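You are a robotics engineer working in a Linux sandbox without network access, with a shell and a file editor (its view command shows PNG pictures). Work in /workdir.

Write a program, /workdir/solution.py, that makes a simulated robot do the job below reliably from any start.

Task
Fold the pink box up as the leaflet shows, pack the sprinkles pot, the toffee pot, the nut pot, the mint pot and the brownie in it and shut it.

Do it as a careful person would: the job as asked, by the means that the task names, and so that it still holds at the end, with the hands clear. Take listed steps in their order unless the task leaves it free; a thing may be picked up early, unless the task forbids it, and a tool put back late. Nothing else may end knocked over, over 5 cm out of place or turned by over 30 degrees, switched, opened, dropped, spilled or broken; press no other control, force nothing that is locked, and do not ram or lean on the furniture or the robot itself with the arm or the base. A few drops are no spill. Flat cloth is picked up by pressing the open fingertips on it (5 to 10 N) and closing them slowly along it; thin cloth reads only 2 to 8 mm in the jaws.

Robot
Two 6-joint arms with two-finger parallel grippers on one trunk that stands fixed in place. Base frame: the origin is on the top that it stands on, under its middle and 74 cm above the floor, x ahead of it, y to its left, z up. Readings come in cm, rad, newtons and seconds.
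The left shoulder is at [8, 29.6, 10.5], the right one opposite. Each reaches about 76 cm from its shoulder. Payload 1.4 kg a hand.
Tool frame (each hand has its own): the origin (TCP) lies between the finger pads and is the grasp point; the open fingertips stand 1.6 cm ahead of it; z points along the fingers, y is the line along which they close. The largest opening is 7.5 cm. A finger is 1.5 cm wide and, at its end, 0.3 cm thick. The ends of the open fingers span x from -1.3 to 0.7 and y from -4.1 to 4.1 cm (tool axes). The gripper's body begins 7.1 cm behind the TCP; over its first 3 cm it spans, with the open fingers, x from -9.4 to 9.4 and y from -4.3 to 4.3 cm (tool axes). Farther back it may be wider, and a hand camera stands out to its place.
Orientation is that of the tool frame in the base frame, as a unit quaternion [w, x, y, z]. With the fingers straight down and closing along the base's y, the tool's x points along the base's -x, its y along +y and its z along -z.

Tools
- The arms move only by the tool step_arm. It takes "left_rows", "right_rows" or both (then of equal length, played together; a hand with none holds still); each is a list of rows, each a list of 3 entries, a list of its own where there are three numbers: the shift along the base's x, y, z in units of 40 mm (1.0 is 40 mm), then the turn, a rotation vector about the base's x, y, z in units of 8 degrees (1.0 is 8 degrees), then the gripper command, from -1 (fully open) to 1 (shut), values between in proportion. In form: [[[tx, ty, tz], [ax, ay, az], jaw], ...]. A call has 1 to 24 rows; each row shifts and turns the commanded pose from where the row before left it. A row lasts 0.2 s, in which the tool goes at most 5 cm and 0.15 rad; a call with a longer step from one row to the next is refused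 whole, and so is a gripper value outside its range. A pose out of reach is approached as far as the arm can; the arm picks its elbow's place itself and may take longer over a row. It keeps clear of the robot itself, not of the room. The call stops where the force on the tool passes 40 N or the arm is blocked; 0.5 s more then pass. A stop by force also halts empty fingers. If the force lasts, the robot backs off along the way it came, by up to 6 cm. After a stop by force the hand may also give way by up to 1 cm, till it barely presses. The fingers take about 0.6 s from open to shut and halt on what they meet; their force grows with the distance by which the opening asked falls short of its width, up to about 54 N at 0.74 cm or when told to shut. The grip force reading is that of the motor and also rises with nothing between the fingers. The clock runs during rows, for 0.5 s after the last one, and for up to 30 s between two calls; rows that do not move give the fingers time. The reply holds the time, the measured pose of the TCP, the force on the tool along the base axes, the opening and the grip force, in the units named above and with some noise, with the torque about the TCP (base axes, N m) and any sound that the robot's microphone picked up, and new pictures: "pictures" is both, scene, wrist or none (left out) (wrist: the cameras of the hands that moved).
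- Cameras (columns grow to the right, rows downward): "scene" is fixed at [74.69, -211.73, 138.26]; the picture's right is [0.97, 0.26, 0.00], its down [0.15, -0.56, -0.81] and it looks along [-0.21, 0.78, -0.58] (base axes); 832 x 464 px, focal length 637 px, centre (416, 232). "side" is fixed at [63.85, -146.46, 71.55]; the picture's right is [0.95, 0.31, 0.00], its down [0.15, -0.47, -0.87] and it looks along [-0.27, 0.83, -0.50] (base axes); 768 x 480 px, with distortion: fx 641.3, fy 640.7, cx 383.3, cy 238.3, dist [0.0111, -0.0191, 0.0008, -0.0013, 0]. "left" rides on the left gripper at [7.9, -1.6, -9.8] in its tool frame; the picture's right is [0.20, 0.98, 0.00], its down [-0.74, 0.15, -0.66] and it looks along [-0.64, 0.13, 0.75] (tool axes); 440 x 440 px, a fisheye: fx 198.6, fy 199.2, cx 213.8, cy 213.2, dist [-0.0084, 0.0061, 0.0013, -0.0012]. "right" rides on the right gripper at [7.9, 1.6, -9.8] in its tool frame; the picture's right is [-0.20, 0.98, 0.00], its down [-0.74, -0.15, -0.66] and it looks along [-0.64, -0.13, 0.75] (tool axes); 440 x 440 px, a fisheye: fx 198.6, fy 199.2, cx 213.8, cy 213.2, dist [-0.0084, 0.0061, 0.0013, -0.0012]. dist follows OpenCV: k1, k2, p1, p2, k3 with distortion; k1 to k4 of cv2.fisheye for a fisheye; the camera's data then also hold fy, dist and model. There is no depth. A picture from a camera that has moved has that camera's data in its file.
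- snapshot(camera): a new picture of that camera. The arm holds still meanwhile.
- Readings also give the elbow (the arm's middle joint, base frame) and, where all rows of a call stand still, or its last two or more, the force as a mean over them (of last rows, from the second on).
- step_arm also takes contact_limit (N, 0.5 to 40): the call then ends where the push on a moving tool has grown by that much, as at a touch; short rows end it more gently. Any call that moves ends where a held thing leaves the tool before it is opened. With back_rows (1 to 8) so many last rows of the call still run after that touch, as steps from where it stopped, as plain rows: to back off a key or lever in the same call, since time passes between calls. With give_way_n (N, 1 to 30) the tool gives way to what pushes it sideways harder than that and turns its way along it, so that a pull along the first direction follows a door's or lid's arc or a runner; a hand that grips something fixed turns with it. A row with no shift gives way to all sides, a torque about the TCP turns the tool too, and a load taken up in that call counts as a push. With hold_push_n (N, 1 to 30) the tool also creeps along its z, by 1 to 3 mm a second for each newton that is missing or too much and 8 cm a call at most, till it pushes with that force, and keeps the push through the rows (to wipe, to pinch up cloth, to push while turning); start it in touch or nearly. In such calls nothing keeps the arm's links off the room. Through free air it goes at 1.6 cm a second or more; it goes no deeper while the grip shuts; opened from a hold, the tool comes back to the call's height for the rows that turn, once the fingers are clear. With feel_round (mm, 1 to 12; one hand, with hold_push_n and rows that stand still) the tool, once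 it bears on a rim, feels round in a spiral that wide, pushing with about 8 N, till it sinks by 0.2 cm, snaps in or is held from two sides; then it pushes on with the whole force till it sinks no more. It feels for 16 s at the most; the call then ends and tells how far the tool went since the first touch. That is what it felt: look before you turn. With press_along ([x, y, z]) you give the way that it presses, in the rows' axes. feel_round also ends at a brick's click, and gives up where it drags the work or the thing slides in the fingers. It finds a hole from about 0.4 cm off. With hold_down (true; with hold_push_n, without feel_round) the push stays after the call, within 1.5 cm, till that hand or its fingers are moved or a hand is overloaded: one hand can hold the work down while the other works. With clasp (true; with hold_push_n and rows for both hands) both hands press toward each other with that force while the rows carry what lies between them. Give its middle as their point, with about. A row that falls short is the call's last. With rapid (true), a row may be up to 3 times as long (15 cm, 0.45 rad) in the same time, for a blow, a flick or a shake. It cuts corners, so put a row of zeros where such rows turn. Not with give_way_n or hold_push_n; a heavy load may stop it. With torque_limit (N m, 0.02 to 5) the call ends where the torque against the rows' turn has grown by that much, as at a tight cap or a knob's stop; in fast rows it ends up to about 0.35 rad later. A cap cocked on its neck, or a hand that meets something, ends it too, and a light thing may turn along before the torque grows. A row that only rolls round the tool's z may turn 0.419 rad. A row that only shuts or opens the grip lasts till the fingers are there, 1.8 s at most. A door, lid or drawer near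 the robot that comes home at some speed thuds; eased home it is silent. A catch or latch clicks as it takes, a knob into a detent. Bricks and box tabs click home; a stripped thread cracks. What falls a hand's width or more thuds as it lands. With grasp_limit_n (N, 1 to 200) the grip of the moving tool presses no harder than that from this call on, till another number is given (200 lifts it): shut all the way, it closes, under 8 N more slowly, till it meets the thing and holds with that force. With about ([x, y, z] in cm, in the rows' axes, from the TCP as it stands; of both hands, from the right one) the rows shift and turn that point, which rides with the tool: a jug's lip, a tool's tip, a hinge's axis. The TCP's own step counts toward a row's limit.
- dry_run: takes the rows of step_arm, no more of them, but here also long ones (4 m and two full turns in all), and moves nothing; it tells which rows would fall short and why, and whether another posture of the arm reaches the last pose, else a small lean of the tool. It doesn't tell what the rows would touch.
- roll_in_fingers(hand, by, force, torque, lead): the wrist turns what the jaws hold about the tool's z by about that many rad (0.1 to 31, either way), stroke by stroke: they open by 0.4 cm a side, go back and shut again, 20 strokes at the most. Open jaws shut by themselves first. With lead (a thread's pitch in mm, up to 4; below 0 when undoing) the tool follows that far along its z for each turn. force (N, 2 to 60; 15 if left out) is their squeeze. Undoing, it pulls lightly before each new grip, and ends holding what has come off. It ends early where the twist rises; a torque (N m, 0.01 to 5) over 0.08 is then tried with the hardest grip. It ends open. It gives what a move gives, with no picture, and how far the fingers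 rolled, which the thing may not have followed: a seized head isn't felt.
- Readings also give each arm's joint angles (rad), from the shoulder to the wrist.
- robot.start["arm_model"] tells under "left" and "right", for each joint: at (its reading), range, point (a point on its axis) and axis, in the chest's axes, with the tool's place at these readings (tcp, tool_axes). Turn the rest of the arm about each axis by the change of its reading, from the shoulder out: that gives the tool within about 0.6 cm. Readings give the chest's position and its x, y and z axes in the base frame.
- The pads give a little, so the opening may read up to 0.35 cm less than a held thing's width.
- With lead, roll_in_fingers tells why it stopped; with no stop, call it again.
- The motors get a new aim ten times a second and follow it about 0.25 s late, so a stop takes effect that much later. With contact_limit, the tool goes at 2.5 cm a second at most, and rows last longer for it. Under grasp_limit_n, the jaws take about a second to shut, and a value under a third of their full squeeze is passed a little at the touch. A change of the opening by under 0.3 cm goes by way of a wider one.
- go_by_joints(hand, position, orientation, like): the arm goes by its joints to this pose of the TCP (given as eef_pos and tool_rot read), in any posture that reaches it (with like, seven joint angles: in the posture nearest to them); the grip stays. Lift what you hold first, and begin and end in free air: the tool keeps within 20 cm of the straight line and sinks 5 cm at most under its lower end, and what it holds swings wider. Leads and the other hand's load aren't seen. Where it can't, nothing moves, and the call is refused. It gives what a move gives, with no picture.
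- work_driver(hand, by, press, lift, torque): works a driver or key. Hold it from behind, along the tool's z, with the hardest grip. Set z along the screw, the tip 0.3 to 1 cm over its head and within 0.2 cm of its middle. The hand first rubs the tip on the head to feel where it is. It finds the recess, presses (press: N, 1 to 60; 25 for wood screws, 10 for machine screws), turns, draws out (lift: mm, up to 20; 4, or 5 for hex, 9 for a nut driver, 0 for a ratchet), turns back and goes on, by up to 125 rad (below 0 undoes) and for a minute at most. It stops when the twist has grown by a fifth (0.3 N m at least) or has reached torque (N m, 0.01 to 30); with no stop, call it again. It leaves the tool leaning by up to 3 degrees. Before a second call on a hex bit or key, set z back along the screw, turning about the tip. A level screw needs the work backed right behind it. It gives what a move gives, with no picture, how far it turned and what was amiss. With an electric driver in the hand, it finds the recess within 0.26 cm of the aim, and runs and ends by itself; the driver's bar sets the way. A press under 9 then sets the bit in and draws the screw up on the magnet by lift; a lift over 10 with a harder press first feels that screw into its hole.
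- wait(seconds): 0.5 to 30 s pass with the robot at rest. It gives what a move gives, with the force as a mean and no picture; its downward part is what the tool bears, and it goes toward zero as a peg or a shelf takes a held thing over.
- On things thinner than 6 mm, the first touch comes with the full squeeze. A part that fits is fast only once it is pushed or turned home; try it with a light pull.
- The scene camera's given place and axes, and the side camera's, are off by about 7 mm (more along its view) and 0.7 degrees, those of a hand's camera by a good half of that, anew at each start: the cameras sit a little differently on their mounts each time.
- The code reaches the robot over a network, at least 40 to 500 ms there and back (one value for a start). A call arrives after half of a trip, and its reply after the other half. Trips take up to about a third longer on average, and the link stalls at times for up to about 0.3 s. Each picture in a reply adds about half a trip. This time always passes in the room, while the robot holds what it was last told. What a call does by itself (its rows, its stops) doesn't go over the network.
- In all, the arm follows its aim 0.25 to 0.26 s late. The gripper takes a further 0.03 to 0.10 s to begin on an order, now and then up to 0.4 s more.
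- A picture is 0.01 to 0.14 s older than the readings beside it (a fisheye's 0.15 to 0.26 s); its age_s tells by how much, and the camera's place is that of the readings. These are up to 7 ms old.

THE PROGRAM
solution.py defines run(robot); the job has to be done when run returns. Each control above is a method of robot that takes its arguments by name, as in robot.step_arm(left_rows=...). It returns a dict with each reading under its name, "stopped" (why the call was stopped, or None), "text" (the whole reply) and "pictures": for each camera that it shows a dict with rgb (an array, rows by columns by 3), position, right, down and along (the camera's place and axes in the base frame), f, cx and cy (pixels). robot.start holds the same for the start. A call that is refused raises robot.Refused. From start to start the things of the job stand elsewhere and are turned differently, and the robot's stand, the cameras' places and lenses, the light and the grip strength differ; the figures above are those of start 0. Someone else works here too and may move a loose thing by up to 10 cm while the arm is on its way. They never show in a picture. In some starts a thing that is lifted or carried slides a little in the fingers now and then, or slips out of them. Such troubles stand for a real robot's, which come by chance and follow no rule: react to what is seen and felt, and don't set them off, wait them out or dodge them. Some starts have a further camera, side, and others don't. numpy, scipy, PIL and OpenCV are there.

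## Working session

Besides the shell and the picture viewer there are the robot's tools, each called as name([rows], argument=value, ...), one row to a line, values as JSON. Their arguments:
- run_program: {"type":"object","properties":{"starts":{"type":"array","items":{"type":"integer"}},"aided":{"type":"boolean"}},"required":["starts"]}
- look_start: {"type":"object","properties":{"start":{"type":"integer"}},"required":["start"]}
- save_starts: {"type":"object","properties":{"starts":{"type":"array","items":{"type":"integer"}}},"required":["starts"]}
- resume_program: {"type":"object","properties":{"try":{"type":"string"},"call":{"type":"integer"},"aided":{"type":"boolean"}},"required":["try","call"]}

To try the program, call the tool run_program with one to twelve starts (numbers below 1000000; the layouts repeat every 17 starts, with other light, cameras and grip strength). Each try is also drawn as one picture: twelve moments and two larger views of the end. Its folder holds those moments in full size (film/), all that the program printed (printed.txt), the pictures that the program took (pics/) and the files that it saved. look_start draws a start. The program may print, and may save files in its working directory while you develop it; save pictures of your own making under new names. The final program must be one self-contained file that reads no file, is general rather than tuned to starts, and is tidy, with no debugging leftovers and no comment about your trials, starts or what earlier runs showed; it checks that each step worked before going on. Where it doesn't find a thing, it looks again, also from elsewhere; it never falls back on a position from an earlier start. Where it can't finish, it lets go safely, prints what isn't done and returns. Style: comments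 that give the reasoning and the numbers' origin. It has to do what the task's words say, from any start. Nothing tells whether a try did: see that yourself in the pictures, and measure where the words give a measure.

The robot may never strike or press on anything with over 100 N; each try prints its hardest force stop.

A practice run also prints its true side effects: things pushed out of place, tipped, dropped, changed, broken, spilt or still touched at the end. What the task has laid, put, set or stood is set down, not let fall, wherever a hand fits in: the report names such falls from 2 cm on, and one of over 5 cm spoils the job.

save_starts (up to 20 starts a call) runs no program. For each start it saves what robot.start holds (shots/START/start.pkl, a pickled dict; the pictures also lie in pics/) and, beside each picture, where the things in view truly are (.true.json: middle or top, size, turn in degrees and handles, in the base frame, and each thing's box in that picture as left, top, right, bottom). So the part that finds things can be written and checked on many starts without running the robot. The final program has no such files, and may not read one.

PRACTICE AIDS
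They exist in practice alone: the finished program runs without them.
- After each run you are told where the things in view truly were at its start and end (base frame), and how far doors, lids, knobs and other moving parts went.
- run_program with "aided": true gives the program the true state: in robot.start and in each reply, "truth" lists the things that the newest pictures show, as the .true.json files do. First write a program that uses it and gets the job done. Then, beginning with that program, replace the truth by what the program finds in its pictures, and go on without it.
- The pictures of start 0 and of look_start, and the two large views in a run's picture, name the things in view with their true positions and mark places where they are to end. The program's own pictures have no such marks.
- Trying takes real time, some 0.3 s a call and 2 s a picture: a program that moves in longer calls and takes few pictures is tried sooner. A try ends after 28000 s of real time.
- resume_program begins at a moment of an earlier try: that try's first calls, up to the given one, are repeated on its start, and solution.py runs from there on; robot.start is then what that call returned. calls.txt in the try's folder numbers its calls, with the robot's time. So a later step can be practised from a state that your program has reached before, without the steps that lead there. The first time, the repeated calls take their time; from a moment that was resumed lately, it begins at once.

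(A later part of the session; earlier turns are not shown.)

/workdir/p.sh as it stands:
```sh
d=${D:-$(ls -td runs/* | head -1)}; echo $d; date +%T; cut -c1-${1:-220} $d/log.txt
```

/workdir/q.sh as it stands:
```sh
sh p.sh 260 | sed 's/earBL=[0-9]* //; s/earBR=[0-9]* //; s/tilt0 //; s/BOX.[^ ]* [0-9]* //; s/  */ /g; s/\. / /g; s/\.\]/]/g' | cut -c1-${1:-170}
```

```bash
cd /workdir; sh p.sh 300 | grep -E "peek|fit|saved|FAIL|stopped" | sed 's/earF.=[0-9]* //g; s/earBL=[0-9]* //; s/ r\[[^]]*\]//; s/front=[0-9]* inner=[0-9]* //; s/side.=[0-9]* //g; s/top=[0-9]*//; s/[0-9]*\/[0-9]*+[0-9]*\/[0-9]* //g; s/  */ /g'| cut -c1-170
```

```text
#429 fit r box[ 22.8 -25. ] 47.3 | T: BOX[22.4,-24.7,0.2] 48 tilt0 earBR=80 
#440 fit r box[ 37.5 -39.1] 44.1 | T: BOX[37.4,-38.3,0.2] 45 tilt0 earBR=80 
#449 fit l box[37.2 38.1] 134.7 | T: BOX[37.4,-38.3,0.2] 45 tilt0 earBR=80 sideL=89
#455 peek BOX[37.5,-38.5,0.2] 45 tilt0 earBR=165 inner=90 sideR=89
#457 peek BOX[37.6,-38.5,0.2] 46 tilt0 earBR=172 inner=90 sideR=89
#462 fit r box[ 37.8 -39.3] 44.6 earBR=95~0.8 sideR=92~0.5 | T: BOX[37.6,-38.5,0.2] 46 tilt0 
=== saved a at call 465
#475 peek BOX[48.2,-62.7,0.2] 48 tilt0 back=18 earBR=94 
#480 fit r box[ 48.1 -63.2] 48.1 back=19~0.5 lid=-2~0.7 | T: BOX[48.2,-62.7,0.2] 48 tilt0 back=18 earBR=94 sideR=89
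=== saved b at call 480
#487 peek BOX[48.2,-62.7,0.2] 48 tilt0 back=18 earBR=94 sideR=89
#489 peek BOX[49.1,-62.0,3.3] 51 tilt16 back=14 earBR=94 lid=-6 wingL=14 wingR=3
#492 peek BOX[48.7,-62.2,2.5] 49 tilt15 back=16 earBR=94 inner=90 wingL=140
#496 peek BOX[48.0,-63.7,0.2] 49 tilt0 back=15 earBR=94 lid=-2 wingL=69
#501 fit r box[ 47.9 -64.5] 48.6 wingL=75~1.0 back=15~0.5 lid=-2~0.7 | T: BOX[48.1,-63.7,0.2] 49 tilt0 back=14 earBR=94 lid=-2 wingL=69
#507 peek BOX[48.1,-63.7,0.2] 49 tilt0 back=14 earBR=94 lid=-2 wingL=69
#509 peek BOX[47.5,-64.7,4.1] 48 tilt18 back=13 earBR=94 wingL=69 wingR=18
#512 peek BOX[49.2,-63.3,2.5] 51 tilt15 back=15 earBR=94 wingL=69 wingR=142
#516 peek BOX[50.2,-62.9,0.2] 50 tilt0 back=15 earBR=94 lid=-2 wingL=69 wingR=71
#521 fit r box[ 50. -64.] 51.0 wingR=75~0.7 back=15~0.5 lid=-1~0.7 | T: BOX[50.4,-62.9,0.2] 52 tilt0 back=14 earBR=94 lid=-2 wingL=69 wingR=71
#528 peek BOX[50.4,-62.9,0.2] 52 tilt0 back=14 earBR=94 lid=-2 wingL=69 wingR=71
#530 peek BOX[50.1,-63.2,0.4] 51 tilt1 back=14 earBR=94 flap=26 wingL=69 wingR=71
#532 peek BOX[50.6,-62.7,2.5] 53 tilt15 back=15 earBR=94 flap=122 wingL=54 wingR=71
#536 peek BOX[49.3,-61.5,0.2] 58 tilt0 back=15 earBR=94 flap=63 lid=-2 wingL=59 wingR=71
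#541 fit r box[ 50.9 -63.4] 52.1 flap=66~8.0 back=15~3.4 lid=5~4.7 | T: BOX[54.7,-28.1,0.5] 137 tilt2 back=19 earBR=94 flap=71 wingL=59 wingR=71
=== saved c at call 541
#558 peek BOX[55.4,-28.2,2.4] 133 tilt14 back=14 earBR=94 flap=39 wingL=59 wingR=114
#563 fit r box[ 50.9 -63.6] 51.7 flap=94~3.5 back=22~2.3 | T: BOX[55.7,-28.1,0.3] 134 tilt1 back=14 earBR=94 flap=46 lid=-2 wingL=59 wingR=76
#577 peek BOX[55.4,-28.2,2.0] 135 tilt12 back=14 earBR=94 lid=-3 wingL=59 wingR=76
#583 fit r box[ 50.4 -63.9] 50.4 wingL=92~8.0 back=23~2.0 | T: BOX[55.4,-28.0,0.2] 136 tilt0 back=14 earBR=94 flap=19 lid=-3 wingL=59 wingR=76
#596 peek BOX[55.3,-28.2,2.4] 136 tilt14 back=14 earBR=94 flap=19 wingL=59 wingR=76
#602 fit r box[ 51.1 -64.6] 49.9 wingR=92~8.0 back=2~1.9 | T: BOX[55.5,-27.9,0.2] 136 tilt0 back=14 earBR=94 flap=19 lid=-2 wingL=59 wingR=76
=== saved d at call 602
```

View /workdir/runs/066_start26/film.png

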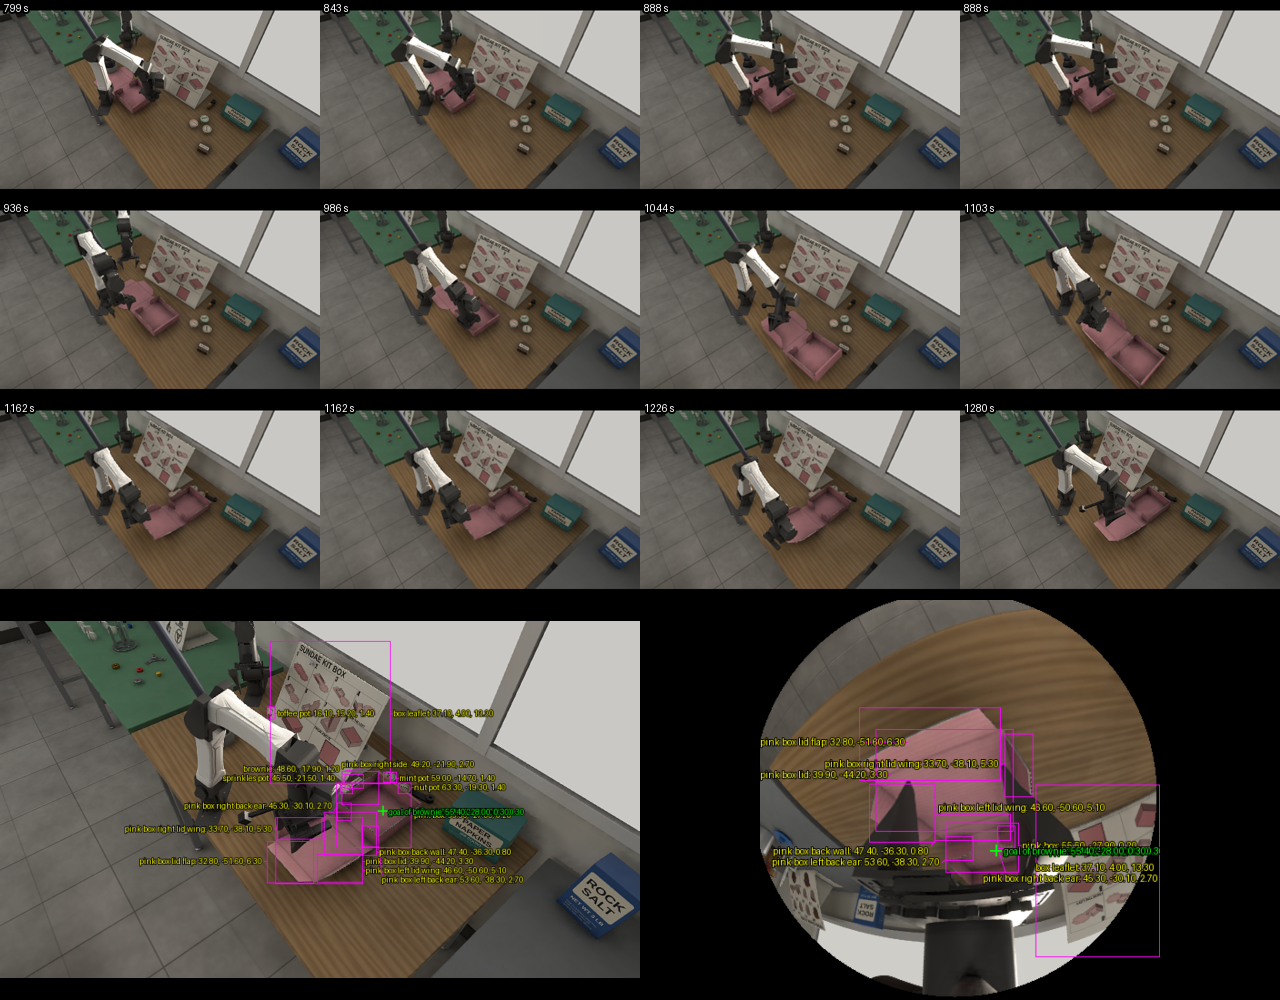

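```bash
cd /workdir && sed -n 72,100p src/10_vision.py | cut -c1-200
```

```text
    return ids
ID_MAP = make_map()
def panel_at(xy):
    ij = np.round(np.clip((np.asarray(xy) - CORNER) * GRID, 0, np.array(ID_MAP.shape[::-1]) - 1)).astype(int)
    return ID_MAP[ij[..., 1], ij[..., 0]]
def make_edges(step=0.45):
    """Points along every outline: panel, place, outward normal, kind (0 cut, 1 crease, 2 slit)."""
    out = []
    for i, poly, hole in [(i, PANELS[n][3], False) for i, n in enumerate(NAMES)] + [(0, q, True) for q in SLOTS]:
        poly = np.array(poly, float); nxt = np.roll(poly, -1, 0)
        turn = np.sign(np.sum(poly[:, 0] * nxt[:, 1] - poly[:, 1] * nxt[:, 0])) * (-1 if hole else 1)
        for a, b in zip(poly, nxt):
            L = np.linalg.norm(b - a)
            if L < 0.4: continue
            n = turn * np.array([b[1] - a[1], a[0] - b[0]]) / L; k = max(1, int(L / step))
            for t in (np.arange(k) + 0.5) / k:
                q = a + (b - a) * t; j = panel_at(q + 0.1 * n)
                if j >= 0:
                    if PANELS[NAMES[j]][0] == NAMES[i] and 'top' not in (NAMES[i], NAMES[j]): out.append([i, *q, *n, 1])
                else: out.append([i, *q, *n, 0])
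    out = np.array(out)
    return out[:, 0].astype(int), out[:, 1:3], out[:, 3:5], out[:, 5].astype(int)
E_PANEL, E_XY, E_NORMAL, E_KIND = make_edges()
def axis_of(name):
    _, at, out, _ = PANELS[name]
    return np.array([*at, CARD / 2]), np.array([out[1], -out[0], 0.0])
def placements(angles):
    """Rotation and shift of each panel (flat place -> box frame) for these crease angles in degrees."""
    Rs, ts = [np.eye(3)], [np.zeros(3)]
```

```bash
cd /workdir && ls && wc -l src/*.py dev/*.py && cat src/00_head.py
```

```text
b.sh
dev
log.pkl
m.png
p.sh
pics
q.sh
r.sh
runs
s.sh
shots
solution.py
src
start0
survey.pkl
t.sh
   146 src/00_head.py
   230 src/10_vision.py
   274 src/20_hand.py
    49 src/25_find.py
    18 src/26_start.py
    90 src/27_things.py
   339 src/30_fold.py
   106 src/35_pick.py
    36 src/40_lid.py
    38 src/50_job.py
    24 dev/cam.py
   181 dev/card.py
    10 dev/clear.py
    15 dev/common.py
    13 dev/dbg.py
    13 dev/e1.py
     8 dev/e10.py
    20 dev/e2.py
    19 dev/e3.py
     8 dev/e4.py
    16 dev/e5.py
    17 dev/e6.py
     9 dev/e7.py
     8 dev/e8.py
     9 dev/e9.py
   101 dev/hooks.py
    35 dev/kin.py
    21 dev/lay.py
    59 dev/lib0.py
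    51 dev/mock.py
    16 dev/mont.py
    17 dev/rect.py
    47 dev/s_far.py
    31 dev/s_front.py
    35 dev/s_tilt.py
    13 dev/surv.py
    15 dev/t1.py
     5 dev/t10.py
    15 dev/t11.py
    16 dev/t12.py
    12 dev/t13.py
    12 dev/t14.py
    24 dev/t15.py
    26 dev/t2.py
    12 dev/t3.py
    44 dev/t4.py
    11 dev/t5.py
    12 dev/t6.py
    12 dev/t7.py
    16 dev/t8.py
     7 dev/t9.py
    42 dev/vis.py
  2403 total
import math

import cv2
import numpy as np
from scipy.spatial.transform import Rotation

X, Y, Z = np.eye(3)


class GiveUp(Exception):
    """A step cannot be done; the text says which."""


class Stopped(Exception):
    """A move has not got to its end."""


def unit(v):
    v = np.asarray(v, float)
    return v / np.linalg.norm(v)


def exp(v):
    """Rotation matrix of a rotation vector in radians."""
    return cv2.Rodrigues(np.asarray(v, float))[0]


def log(R):
    return Rotation.from_matrix(R).as_rotvec()


def rot(axis, degrees):
    return exp(unit(axis) * math.radians(degrees))


def frame(z, x):
    """Tool axes with the fingers along z and the camera as near to x as can be."""
    z = unit(z)
    x = unit(x - z * (x @ z))
    return np.stack([x, np.cross(z, x), z], 1)


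def heading(degrees):
    return np.array([math.cos(math.radians(degrees)), math.sin(math.radians(degrees)), 0.0])


def bearing(v):
    return math.degrees(math.atan2(v[1], v[0]))


def wrap(degrees, period=360):
    return (degrees + period / 2) % period - period / 2


# ---------------------------------------------------------------- the arm's geometry
# Lengths and ranges are those of robot.start["arm_model"] for the right arm.
# The left arm is its mirror image and is worked in a mirrored world.
SHOULDER = np.array([6.0, -30.0, 10.5])
UPPER_ARM, FOREARM, FOREARM_BEND, WRIST_LINK = 26.4, 25.224, 0.2402, 7.4
WRIST_TO_TCP = np.array([4.4, 0.0, 16.62])
JOINT_LOW = np.array([-2.583, -1.536, FOREARM_BEND, -1.536, 0.035, -2.059])
JOINT_HIGH = np.array([3.019, 2.059, 3.054, 1.536, 3.107, 2.059])


def joints(p, R):
    """Joint angles for a tool pose, with each joint's axis and a point on it."""
    wrist = p - R @ WRIST_TO_TCP
    w = wrist - SHOULDER
    q1 = math.atan2(w[1], w[0])
    out, side = np.array([math.cos(q1), math.sin(q1), 0]), np.array([-math.sin(q1), math.cos(q1), 0])
    z = R[:, 2]
    pitch = math.atan2(z @ out, z[2]) % (2 * math.pi)
    link = math.sin(pitch) * out + math.cos(pitch) * Z
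    u, v = (w - WRIST_LINK * link) @ out - 2, (w - WRIST_LINK * link)[2]
    cos_elbow = (u * u + v * v - UPPER_ARM ** 2 - FOREARM ** 2) / (2 * UPPER_ARM * FOREARM)
    elbow = math.acos(min(1, max(-1, cos_elbow)))
    q2 = math.atan2(u, v) - math.atan2(FOREARM * math.sin(elbow), UPPER_ARM + FOREARM * math.cos(elbow))
    q3 = elbow + FOREARM_BEND
    x0 = math.cos(pitch) * out - math.sin(pitch) * Z
    y0 = np.cross(z, x0)
    q = np.array([q1, q2, q3, pitch - q2 - q3, math.acos(min(1, max(-1, z @ side))),
                  math.atan2(R[:, 0] @ y0, R[:, 0] @ x0)])
    p2 = SHOULDER + 2 * out
    p3 = p2 + UPPER_ARM * (math.sin(q2) * out + math.cos(q2) * Z)
    return q, np.array([Z, side, side, side, x0, z]), np.array([SHOULDER, p2, p3, wrist - WRIST_LINK * link, wrist, wrist])


def forward(q):
    """The tool pose for these joint angles."""
    out, side = heading(math.degrees(q[0])), heading(math.degrees(q[0]) + 90)
    def along(angle): return math.sin(angle) * out + math.cos(angle) * Z
    pitch = q[1] + q[2] + q[3]
    wrist = SHOULDER + 2 * out + UPPER_ARM * along(q[1]) + FOREARM * along(q[1] + q[2] - FOREARM_BEND) + WRIST_LINK * along(pitch)
    z = math.sin(q[4]) * along(pitch) + math.cos(q[4]) * side
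    R = exp(q[5] * z) @ frame(z, along(pitch + math.pi / 2))
    return wrist + R @ WRIST_TO_TCP, R


def outward(p):
    """The level direction from the shoulder to this point."""
    return unit((p - SHOULDER) * [1, 1, 0])


def foot_room(p, R):
    """How far the hand's camera is from the axis of the arm's first joint."""
    return math.hypot(*(p + R @ [7.9, 1.6, -9.8] - SHOULDER)[:2])


def margin(p, R):
    """How far (rad) the nearest joint is from its stop, or the hand's camera from the arm's own foot (15 cm count as 1)."""
    q = joints(p, R)[0]
    return min((q - JOINT_LOW).min(), (JOINT_HIGH - q).min(), (foot_room(p, R) - 9.5) / 15)


def spheres(p, R):
    """Balls (middle, radius) that cover the arm: upper arm, forearm, wrist link, wrist motor, hand, rail, camera, fingers."""
    _, axes, at = joints(p, R); wrist = at[4]
    rods = ((at[1], at[2], 3.8), (at[2], at[3], 3.8), (at[3], wrist - 4 * axes[4], 3.5), (wrist, wrist - 6 * axes[4], 3.5), (wrist, wrist + 8 * R[:, 2], 4),
            (p + R @ [-8, 0, -8.6], p + R @ [2, 0, -8.6], 3), (p + R @ [0, 0, -12], p + R @ [9, 1.6, -11], 2.5), (p + R @ [-2, 0, -7], p, 2.5))
    return np.array([(*(a + (b - a) * t), r) for a, b, r in rods for t in np.linspace(0, 1, 2 + int(np.linalg.norm(b - a) / 3))])


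def within_reach(p, R):
    """This pose, or the one next to it that the joints' stops allow."""
    q = joints(p, R)[0]; allowed = np.clip(q, JOINT_LOW + 0.03, JOINT_HIGH - 0.03)
    return (p, R) if (q == allowed).all() else forward(allowed)


def steps_to(a, b, cm, degrees):
    """Even steps from one pose (place, axes, gap) to another, none longer than given."""
    r = log(b[1] @ a[1].T); n = max(1, math.ceil(max(np.linalg.norm(b[0] - a[0]) / cm, math.degrees(np.linalg.norm(r)) / degrees) - 1e-6))
    return [(a[0] + (b[0] - a[0]) * t, exp(r * t) @ a[1], a[2] + (b[2] - a[2]) * t) for t in np.arange(1, n + 1) / n]


# N cm per rad, measured by pressing a fingertip on the table.
STIFFNESS = np.array([200.0, 300, 350, 18, 17, 8]) * 100


def loaded(p, R, force, point):
    """The pose to ask for, so that the soft joints stand at (p, R) while the tool presses with this force at this point."""
    _, axes, at = joints(p, R)
    give = np.cross(axes, point - at) @ force / STIFFNESS
    for j in range(5, -1, -1):
        H = exp(give[j] * axes[j])
        p, R = at[j] + H @ (p - at[j]), H @ R
    return p, R
```

```bash
cd /workdir && cat src/20_hand.py
```

```text
# ---------------------------------------------------------------- one hand
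TIP = 1.6
MIRROR = np.diag([1.0, -1.0, 1.0])
# State of the calibration: 6 joint offsets, 3 sags, camera mount (3 turns, 3 shifts), box x, y, yaw, its creases.
JOINTS, SAG, TURN, SHIFT, BOX, FOLDS = slice(0, 6), slice(6, 9), slice(9, 12), slice(12, 15), slice(15, 18), slice(18, None)
STATE = 18 + len(CREASES)


# The hand's outermost points in tool axes: open fingertips, body, camera.
HULL = np.array([(x, y, z) for y in (-4.3, 4.3) for x, z in ((0, 1.7), (-9.4, -7.1), (-4, -7.1), (2, -7.1))] + [(10, y, -9) for y in (-1, 4)])
BODY = HULL[HULL[:, 2] < 0]


def lowest(p, R):
    return p[2] + (HULL @ R[2]).min()


def table(s, n):
    """A point so far along the table's edge, and away from it, from the robot's middle."""
    return np.array([s + n, n - s, 0]) / math.sqrt(2)


def hover(p, R, over):
    """This pose raised till the hand is so high over the table; tilted outward where the wrist's stop calls for it."""
    for tilt in range(0, 50, 4):
        Q = rot(np.cross(outward(p), Z), tilt) @ R
        q = p + Z * max(0, over - lowest(p, Q))
        if margin(q, Q) > 0.05: return q, Q
    return p + Z * max(0, over - lowest(p, R)), R


def mirrored(name):
    return name[:-1] + {'L': 'R', 'R': 'L'}.get(name[-1], name[-1])


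class Hand:
    """Moves one arm in true coordinates, and learns from the box how these differ from the readings."""
    def __init__(s, robot, name):
        s.robot, s.name = robot, name
        s.M = MIRROR if name == 'left' else np.eye(3)
        s.x = np.zeros(STATE); s.x[SAG] = np.radians([0.14, 0.27, 0.55])
        s.P = np.diag(np.r_[np.radians([1.0, 2, 2, 2.5, 2.5, 3]), np.radians([0.06, 0.12, 0.3]), np.radians([0.5] * 3), [0.4] * 3, 2, 2, 0.1, [0.002] * len(CREASES)] ** 2)
        s.read(robot.start); s.sync(); s.gap = s.opening; s.clicks = 0
        # The leaflet's foot, its axes and half its width; until it is seen, all the room that it may take.
        s.leaflet = s.M @ table(35, 15), s.M @ rot(Z, -45), 30

    def read(s, reply):
        s.reply = reply; w, *v = reply[s.name + '_tool_rot']
        s.read_p = s.M @ np.array(reply[s.name + '_eef_pos'], float)
        s.read_R = s.M @ Rotation.from_quat([*v, w]).as_matrix() @ s.M
        s.force = s.M @ np.array(reply[s.name + '_wrist_force'], float)
        s.opening = reply[s.name + '_opening']; s.body = spheres(*s.pose())

    def picture(s, pic):
        if s.name == 'right': return pic
        pic = dict(pic, rgb=np.ascontiguousarray(pic['rgb'][:, ::-1]), cx=pic['rgb'].shape[1] - 1 - pic['cx'])
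        for key, sign in (('position', 1), ('right', -1), ('down', 1), ('along', 1)): pic[key] = sign * MIRROR @ pic[key]
        if pic.get('model') == 'radial': pic['dist'] = np.array(pic['dist']) * [1, 1, 1, -1, 1]
        return pic

    @staticmethod
    def levers(p, R):
        _, axes, at = joints(p, R)
        masses = ((1.2, (at[1] + at[2]) / 2, 1), (1.0, (at[2] + at[3]) / 2, 2), (0.6, at[4], 3), (0.9, p - 12 * R[:, 2], 3))
        out = np.cross(axes[1], Z)
        return axes, at, np.array([sum(0.0981 * m * ((c - at[j]) @ out) for m, c, last in masses if j <= last) for j in (1, 2, 3)])

    def bent(s, p, R, sign):
        """Reading -> truth (sign 1), truth -> reading (sign -1)."""
        axes, at, torque = s.levers(p, R); d = s.x[JOINTS].copy(); d[1:4] += s.x[SAG] * torque
        for j in range(5, -1, -1):
            H = exp(sign * d[j] * axes[j]); p, R = at[j] + H @ (p - at[j]), H @ R
        return p, R

    def pose(s): return s.bent(s.read_p, s.read_R, 1)

    def sync(s):
        s.cmd = s.read_p, s.read_R; s.bias = np.zeros(6)

    def off_leaflet(s, P):
        """How far points are from the leaflet, which is 27 cm high and leans back by 27 degrees."""
        foot, axes, half = s.leaflet; along, back, up = np.moveaxis((P - foot) @ axes, -1, 0)
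        return np.max([np.abs(along) - half, up - 27, 0.45 * up - 0.89 * back], 0)

    def off_other(s, p, R):
        """How far this arm, at this pose, is from the other arm as it stands."""
        a, b = spheres(p, R), s.other.body
        return (np.linalg.norm(a[:, None, :3] - b[:, :3] @ MIRROR, axis=2) - a[:, 3:] - b[:, 3]).min()

    def aim(s): return s.bent(*s.cmd, 1)

    def move(s, way, speed=3.0, turn=7.0, rest=0, picture=False, trimmed=False, may_stop=False, **options):
        """Through the poses (place, axes, gap; None: as before) at cm and degrees a row. Returns why it stopped."""
        last, steps = (*s.aim(), s.gap), [(*s.cmd, s.gap)]; asked = []
        if way and not trimmed: s.bias = np.zeros(6)
        for p, R, g in way:
            pose = last[0] if p is None else p + s.bias[:3], last[1] if R is None else exp(s.bias[3:]) @ R, last[2] if g is None else g
            # The robot refuses a row of over 5 cm or 8.6 degrees, and ends the call at one out of reach.
            for q, Q, gap in steps_to(last, pose, speed, turn):
                steps += steps_to(steps[-1], (*within_reach(*s.bent(q, Q, -1)), gap), 4.9, 8.5); asked.append((*s.bent(q, Q, -1), gap))
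            last = pose
        steps = steps[1:] + steps[-1:] * rest
        CHECK(s, asked)
        while steps:
            part, steps, rows = steps[:24], steps[24:], []
            for p, R, g in part:
                turned = log(s.M @ R @ s.cmd[1].T @ s.M)
                # The jaws make a change of under 0.3 cm by way of a wider opening, which would let go.
                if abs(g - s.gap) < 0.33 and 0 < g < 7.4: g = s.gap
                rows.append([(s.M @ (p - s.cmd[0]) / 4).tolist(), (np.degrees(turned) / 8).tolist(), float(np.clip(1 - g / 3.75, -1, 1))])
                s.cmd, s.gap = (p, R), g
            s.read(s.robot.step_arm(**{s.name + '_rows': rows}, pictures='wrist' if picture and not steps else 'none', **options))
            s.clicks += s.reply['text'].count('click')
            why = s.reply['stopped'] or ('out of reach' if 'out of reach' in s.reply['text'] else None)
            if why:
                s.sync(); break
        if way or why: SHOW(s)
        if why and not may_stop: raise Stopped(why)
        return why

    def go(s, p=None, R=None, gap=None, **options): return s.move([(p, R, gap)], **options)

    def note_lag(s):
        q, Q = s.pose(); a, A = s.aim(); s.bias = np.r_[a - q, log(A @ Q.T)]

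    def trim(s, p, R, **options):
        """In free air: take out what the joints' friction left of the way."""
        s.note_lag()
        return s.go(p, R, rest=1, trimmed=True, **options)

    def press(s, way, **options):
        """A move against card that is not gripped: the robot may take its sliding for a lost load, and stop."""
        bias = s.bias
        for pose in way:
            for last in (False, False, True):
                s.bias = bias; why = s.go(*pose, trimmed=True, may_stop=not last, **options)
                if not why: break
                if 'left the tool' not in why: raise Stopped(why)

    def track(s, way, most=26.0, **options):
        """Push something that gives: each step asks for as much more as the soft arm fell short at the last one."""
        for pose in way:
            s.note_lag(); s.press([pose], **{'speed': 2.0, 'turn': 8.0, **options}); TIPS(s, pose)
            if np.linalg.norm(s.force) > most: raise Stopped('the card does not give')

    def settle(s, p, R, gap=None, within=0.13, **options):
        why = s.go(p, R, gap, **options)
        for _ in range(3):
            if why or np.linalg.norm(s.pose()[0] - p) < within: break
            why = s.trim(p, R)
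        return why

    def travel(s, p, R, gap=None, over=9.0, **options):
        """Up, across by the joints (which keeps them off their stops), and down to this pose."""
        a, b = hover(*s.pose(), over), hover(p, R, over)
        qa, qb = joints(*a)[0], joints(*b)[0]
        n = max(1, math.ceil(np.abs((qb - qa) * [1.4, 1, 1, 1, 1, 1]).max() / 0.13))
        across = [hover(*forward(qa + (qb - qa) * t), over) for t in np.arange(1, n + 1) / n]
        across = [(q + outward(q) * max(0, 10.5 - foot_room(q, Q)), Q) for q, Q in across]
        for q, Q in across[:-1]:
            while s.off_leaflet(q + HULL @ Q.T).min() < 4 and foot_room(q, Q) > 12: q -= outward(q)
        return s.move([(*a, None)] + [(*q, gap) for q in across] + [(p, R, gap)], **{'speed': 4.0, 'turn': 8.0, **options})

    def withdraw(s, back, up=0.0, gap=None, **options):
        """Back along the fingers, and up."""
        p, R = s.pose(); p1 = p - back * R[:, 2]
        return s.move([(*hover(q, R, -9), gap) for q in (p1, p1 + up / 2 * Z, p1 + up * Z)[back == 0:3 if up else 1]], **options)

    def draw_in(s, toward=None):
        """Fold the arm to 25 cm from its shoulder, where it can swing past the leaflet; then swing it to this bearing."""
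        turns = [joints(*s.pose())[0][0]] + ([] if toward is None else [math.radians(toward)])
        poses = [forward([b, -0.37, 1.94, 1.07, math.pi / 2, 0]) for b in turns]; over = 9
        def room(p, R): return s.off_leaflet(p + HULL @ R.T).min()
        while room(*hover(*poses[0], over)) < 3: over += 2
        for pose in poses: s.travel(*hover(*pose, over), 7.5, over=over, grasp_limit_n=200)

    # ---- the box frame
    def box(s): return np.array([*s.x[BOX][:2], 0.0]), rot(Z, math.degrees(s.x[BOX][2]))

    def at(s, *q):
        c, B = s.box(); return c + B @ np.array(q, float).ravel()

    def dir(s, *v): return s.box()[1] @ np.array(v, float).ravel()

    def on(s, panel, p, R, box=None, **angles):
        """Where a pose given on the flat blank gets to with this panel, for the box's present or given place."""
        Rs, ts = placements({**s.angles, **angles}); k = NAMES.index(panel); c, B = box or s.box()
        return c + B @ (Rs[k] @ np.array(p, float) + ts[k]), B @ Rs[k] @ R

    def put(s, box):
        s.x[BOX] = *box[0][:2], math.radians(bearing(box[1][:, 0]))

    @property
    def angles(s): return dict(zip(CREASES, np.degrees(s.x[FOLDS])))

    def expect(s, spread=8.0, **angles):
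        """These creases have been bent to about these angles."""
        for name, a in angles.items():
            i = 18 + CREASES.index(name); s.x[i] = math.radians(a)
            s.P[i, :] = s.P[:, i] = 0; s.P[i, i] = math.radians(spread) ** 2

    def hear(s, other):
        """Take over what the other hand knows of the box; in the mirrored world left and right change places."""
        s.x[BOX] = other.x[BOX] * [1, -1, -1] + [0, 0, math.pi]
        s.P[BOX, :] = s.P[:, BOX] = 0; s.loosen(1.5, 2.5)
        s.leaflet = MIRROR @ other.leaflet[0], MIRROR @ other.leaflet[1], other.leaflet[2]
        s.expect(1.5, **{mirrored(n): a for n, a in other.angles.items()})

    def loosen(s, cm, degrees):
        s.P[BOX, BOX] += np.diag([cm, cm, math.radians(degrees)]) ** 2

    # ---- seeing
    def view(s, fresh=True):
        if fresh: s.move([], rest=1, picture=True)
        pic = s.picture(s.reply['pictures'][s.name]); told = Camera(pic)
        v = View(pic); v.opening = s.opening; v.read_pose = s.read_p, s.read_R
        v.mount = s.read_R.T @ (told.p - s.read_p), s.read_R.T @ told.R
        s.place(v)
        v.block(hand_outline(s.opening, v, v.tool_R, v.tool_p))
        return v

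    def place(s, v):
        v.tool_p, v.tool_R = s.bent(*v.read_pose, 1)
        v.p, v.R = v.tool_p + v.tool_R @ (v.mount[0] + s.x[SHIFT]), v.tool_R @ exp(s.x[TURN]) @ v.mount[1]

    def learn_mount(s, views):
        """The fingertips' place in the picture tells how the camera sits on its mount."""
        for side in (-1, 1):
            for _ in range(2):
                found = []
                for v in views:
                    tip = APEX * [1, side, 1] + [0, side * v.opening / 2, 0]
                    def pixel(x): return v.lens((tip - v.mount[0] - x[SHIFT]) @ exp(x[TURN]) @ v.mount[1])
                    a = find_apex(v, pixel(s.x))
                    if a is not None: found.append(a - pixel(s.x))
            if not found: continue
            H = np.stack([(pixel(s.x + 1e-4 * e) - pixel(s.x)) / 1e-4 for e in np.eye(STATE)], 1)
            K = s.P @ H.T @ np.linalg.inv(H @ s.P @ H.T + 0.7 ** 2 * np.eye(2))
            s.x = s.x + K @ np.median(found, 0); s.P = s.P - K @ H @ s.P

    def fit(s, v):
        """Lay the box on this picture, and learn from it. The box stands on the table and the hand is free."""
        s.place(v); c, B = s.box(); axes, at, torque = s.levers(v.tool_p, v.tool_R)
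        H = np.zeros((6, STATE)); H[:, JOINTS] = np.vstack([axes.T, np.cross(axes, v.p - at).T])
        H[:, SAG] = H[:, 1:4] * torque; H[:3, TURN] = H[3:, SHIFT] = v.tool_R
        H[3:5, 15:17] = -np.eye(2); H[:, 17] = -np.r_[Z, np.cross(Z, v.p - c)]
        H = np.vstack([B.T @ H[:3], B.T @ H[3:], np.eye(STATE)[FOLDS]])
        # What the model leaves out acts mostly as play in the wrist.
        play = H[:, 3:6] * math.radians(0.2)
        C = H @ s.P @ H.T + play @ play.T + np.diag([math.radians(0.1) ** 2] * 3 + [0.06 ** 2] * 3 + [math.radians(0.2) ** 2] * len(CREASES))
        f = fit_card(v, B.T @ v.R, B.T @ (v.p - c), C, s.angles, (30, 22, 14, 8, 5, 3, 2.5))
        if f is None: return None
        K = s.P @ H.T @ np.linalg.inv(C)
        s.x = s.x + K @ f['x']; s.P = s.P - K @ (C - f['cov']) @ K.T; s.P = (s.P + s.P.T) / 2
        return f

    def study(s, views, moved=(1.0, 2.0), **unsure):
        """Fit the views after something has moved. unsure: crease -> angles that it may have, the likeliest first."""
        s.loosen(*moved); x, P = s.x.copy(), s.P.copy()
        def attempt(guess):
            s.x, s.P = x.copy(), P.copy(); s.expect(**guess)
            fits = [s.fit(v) for v in views]
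            return sum(f['score'] for f in fits if f), guess, s.x, s.P, fits
        top = attempt({name: guesses[0] for name, guesses in unsure.items()})
        for name, guesses in unsure.items():
            for a in guesses[1:]:
                other = attempt({**top[1], name: a})
                # A guess that merely hides the panel gets no marks against it, and must not win by that.
                i = 18 + CREASES.index(name)
                if other[0] > top[0] + 4 and s.P[i, i] < math.radians(4) ** 2: top = other
        _, _, s.x, s.P, fits = top
        FIT(s, views, fits, unsure)
        return fits
```

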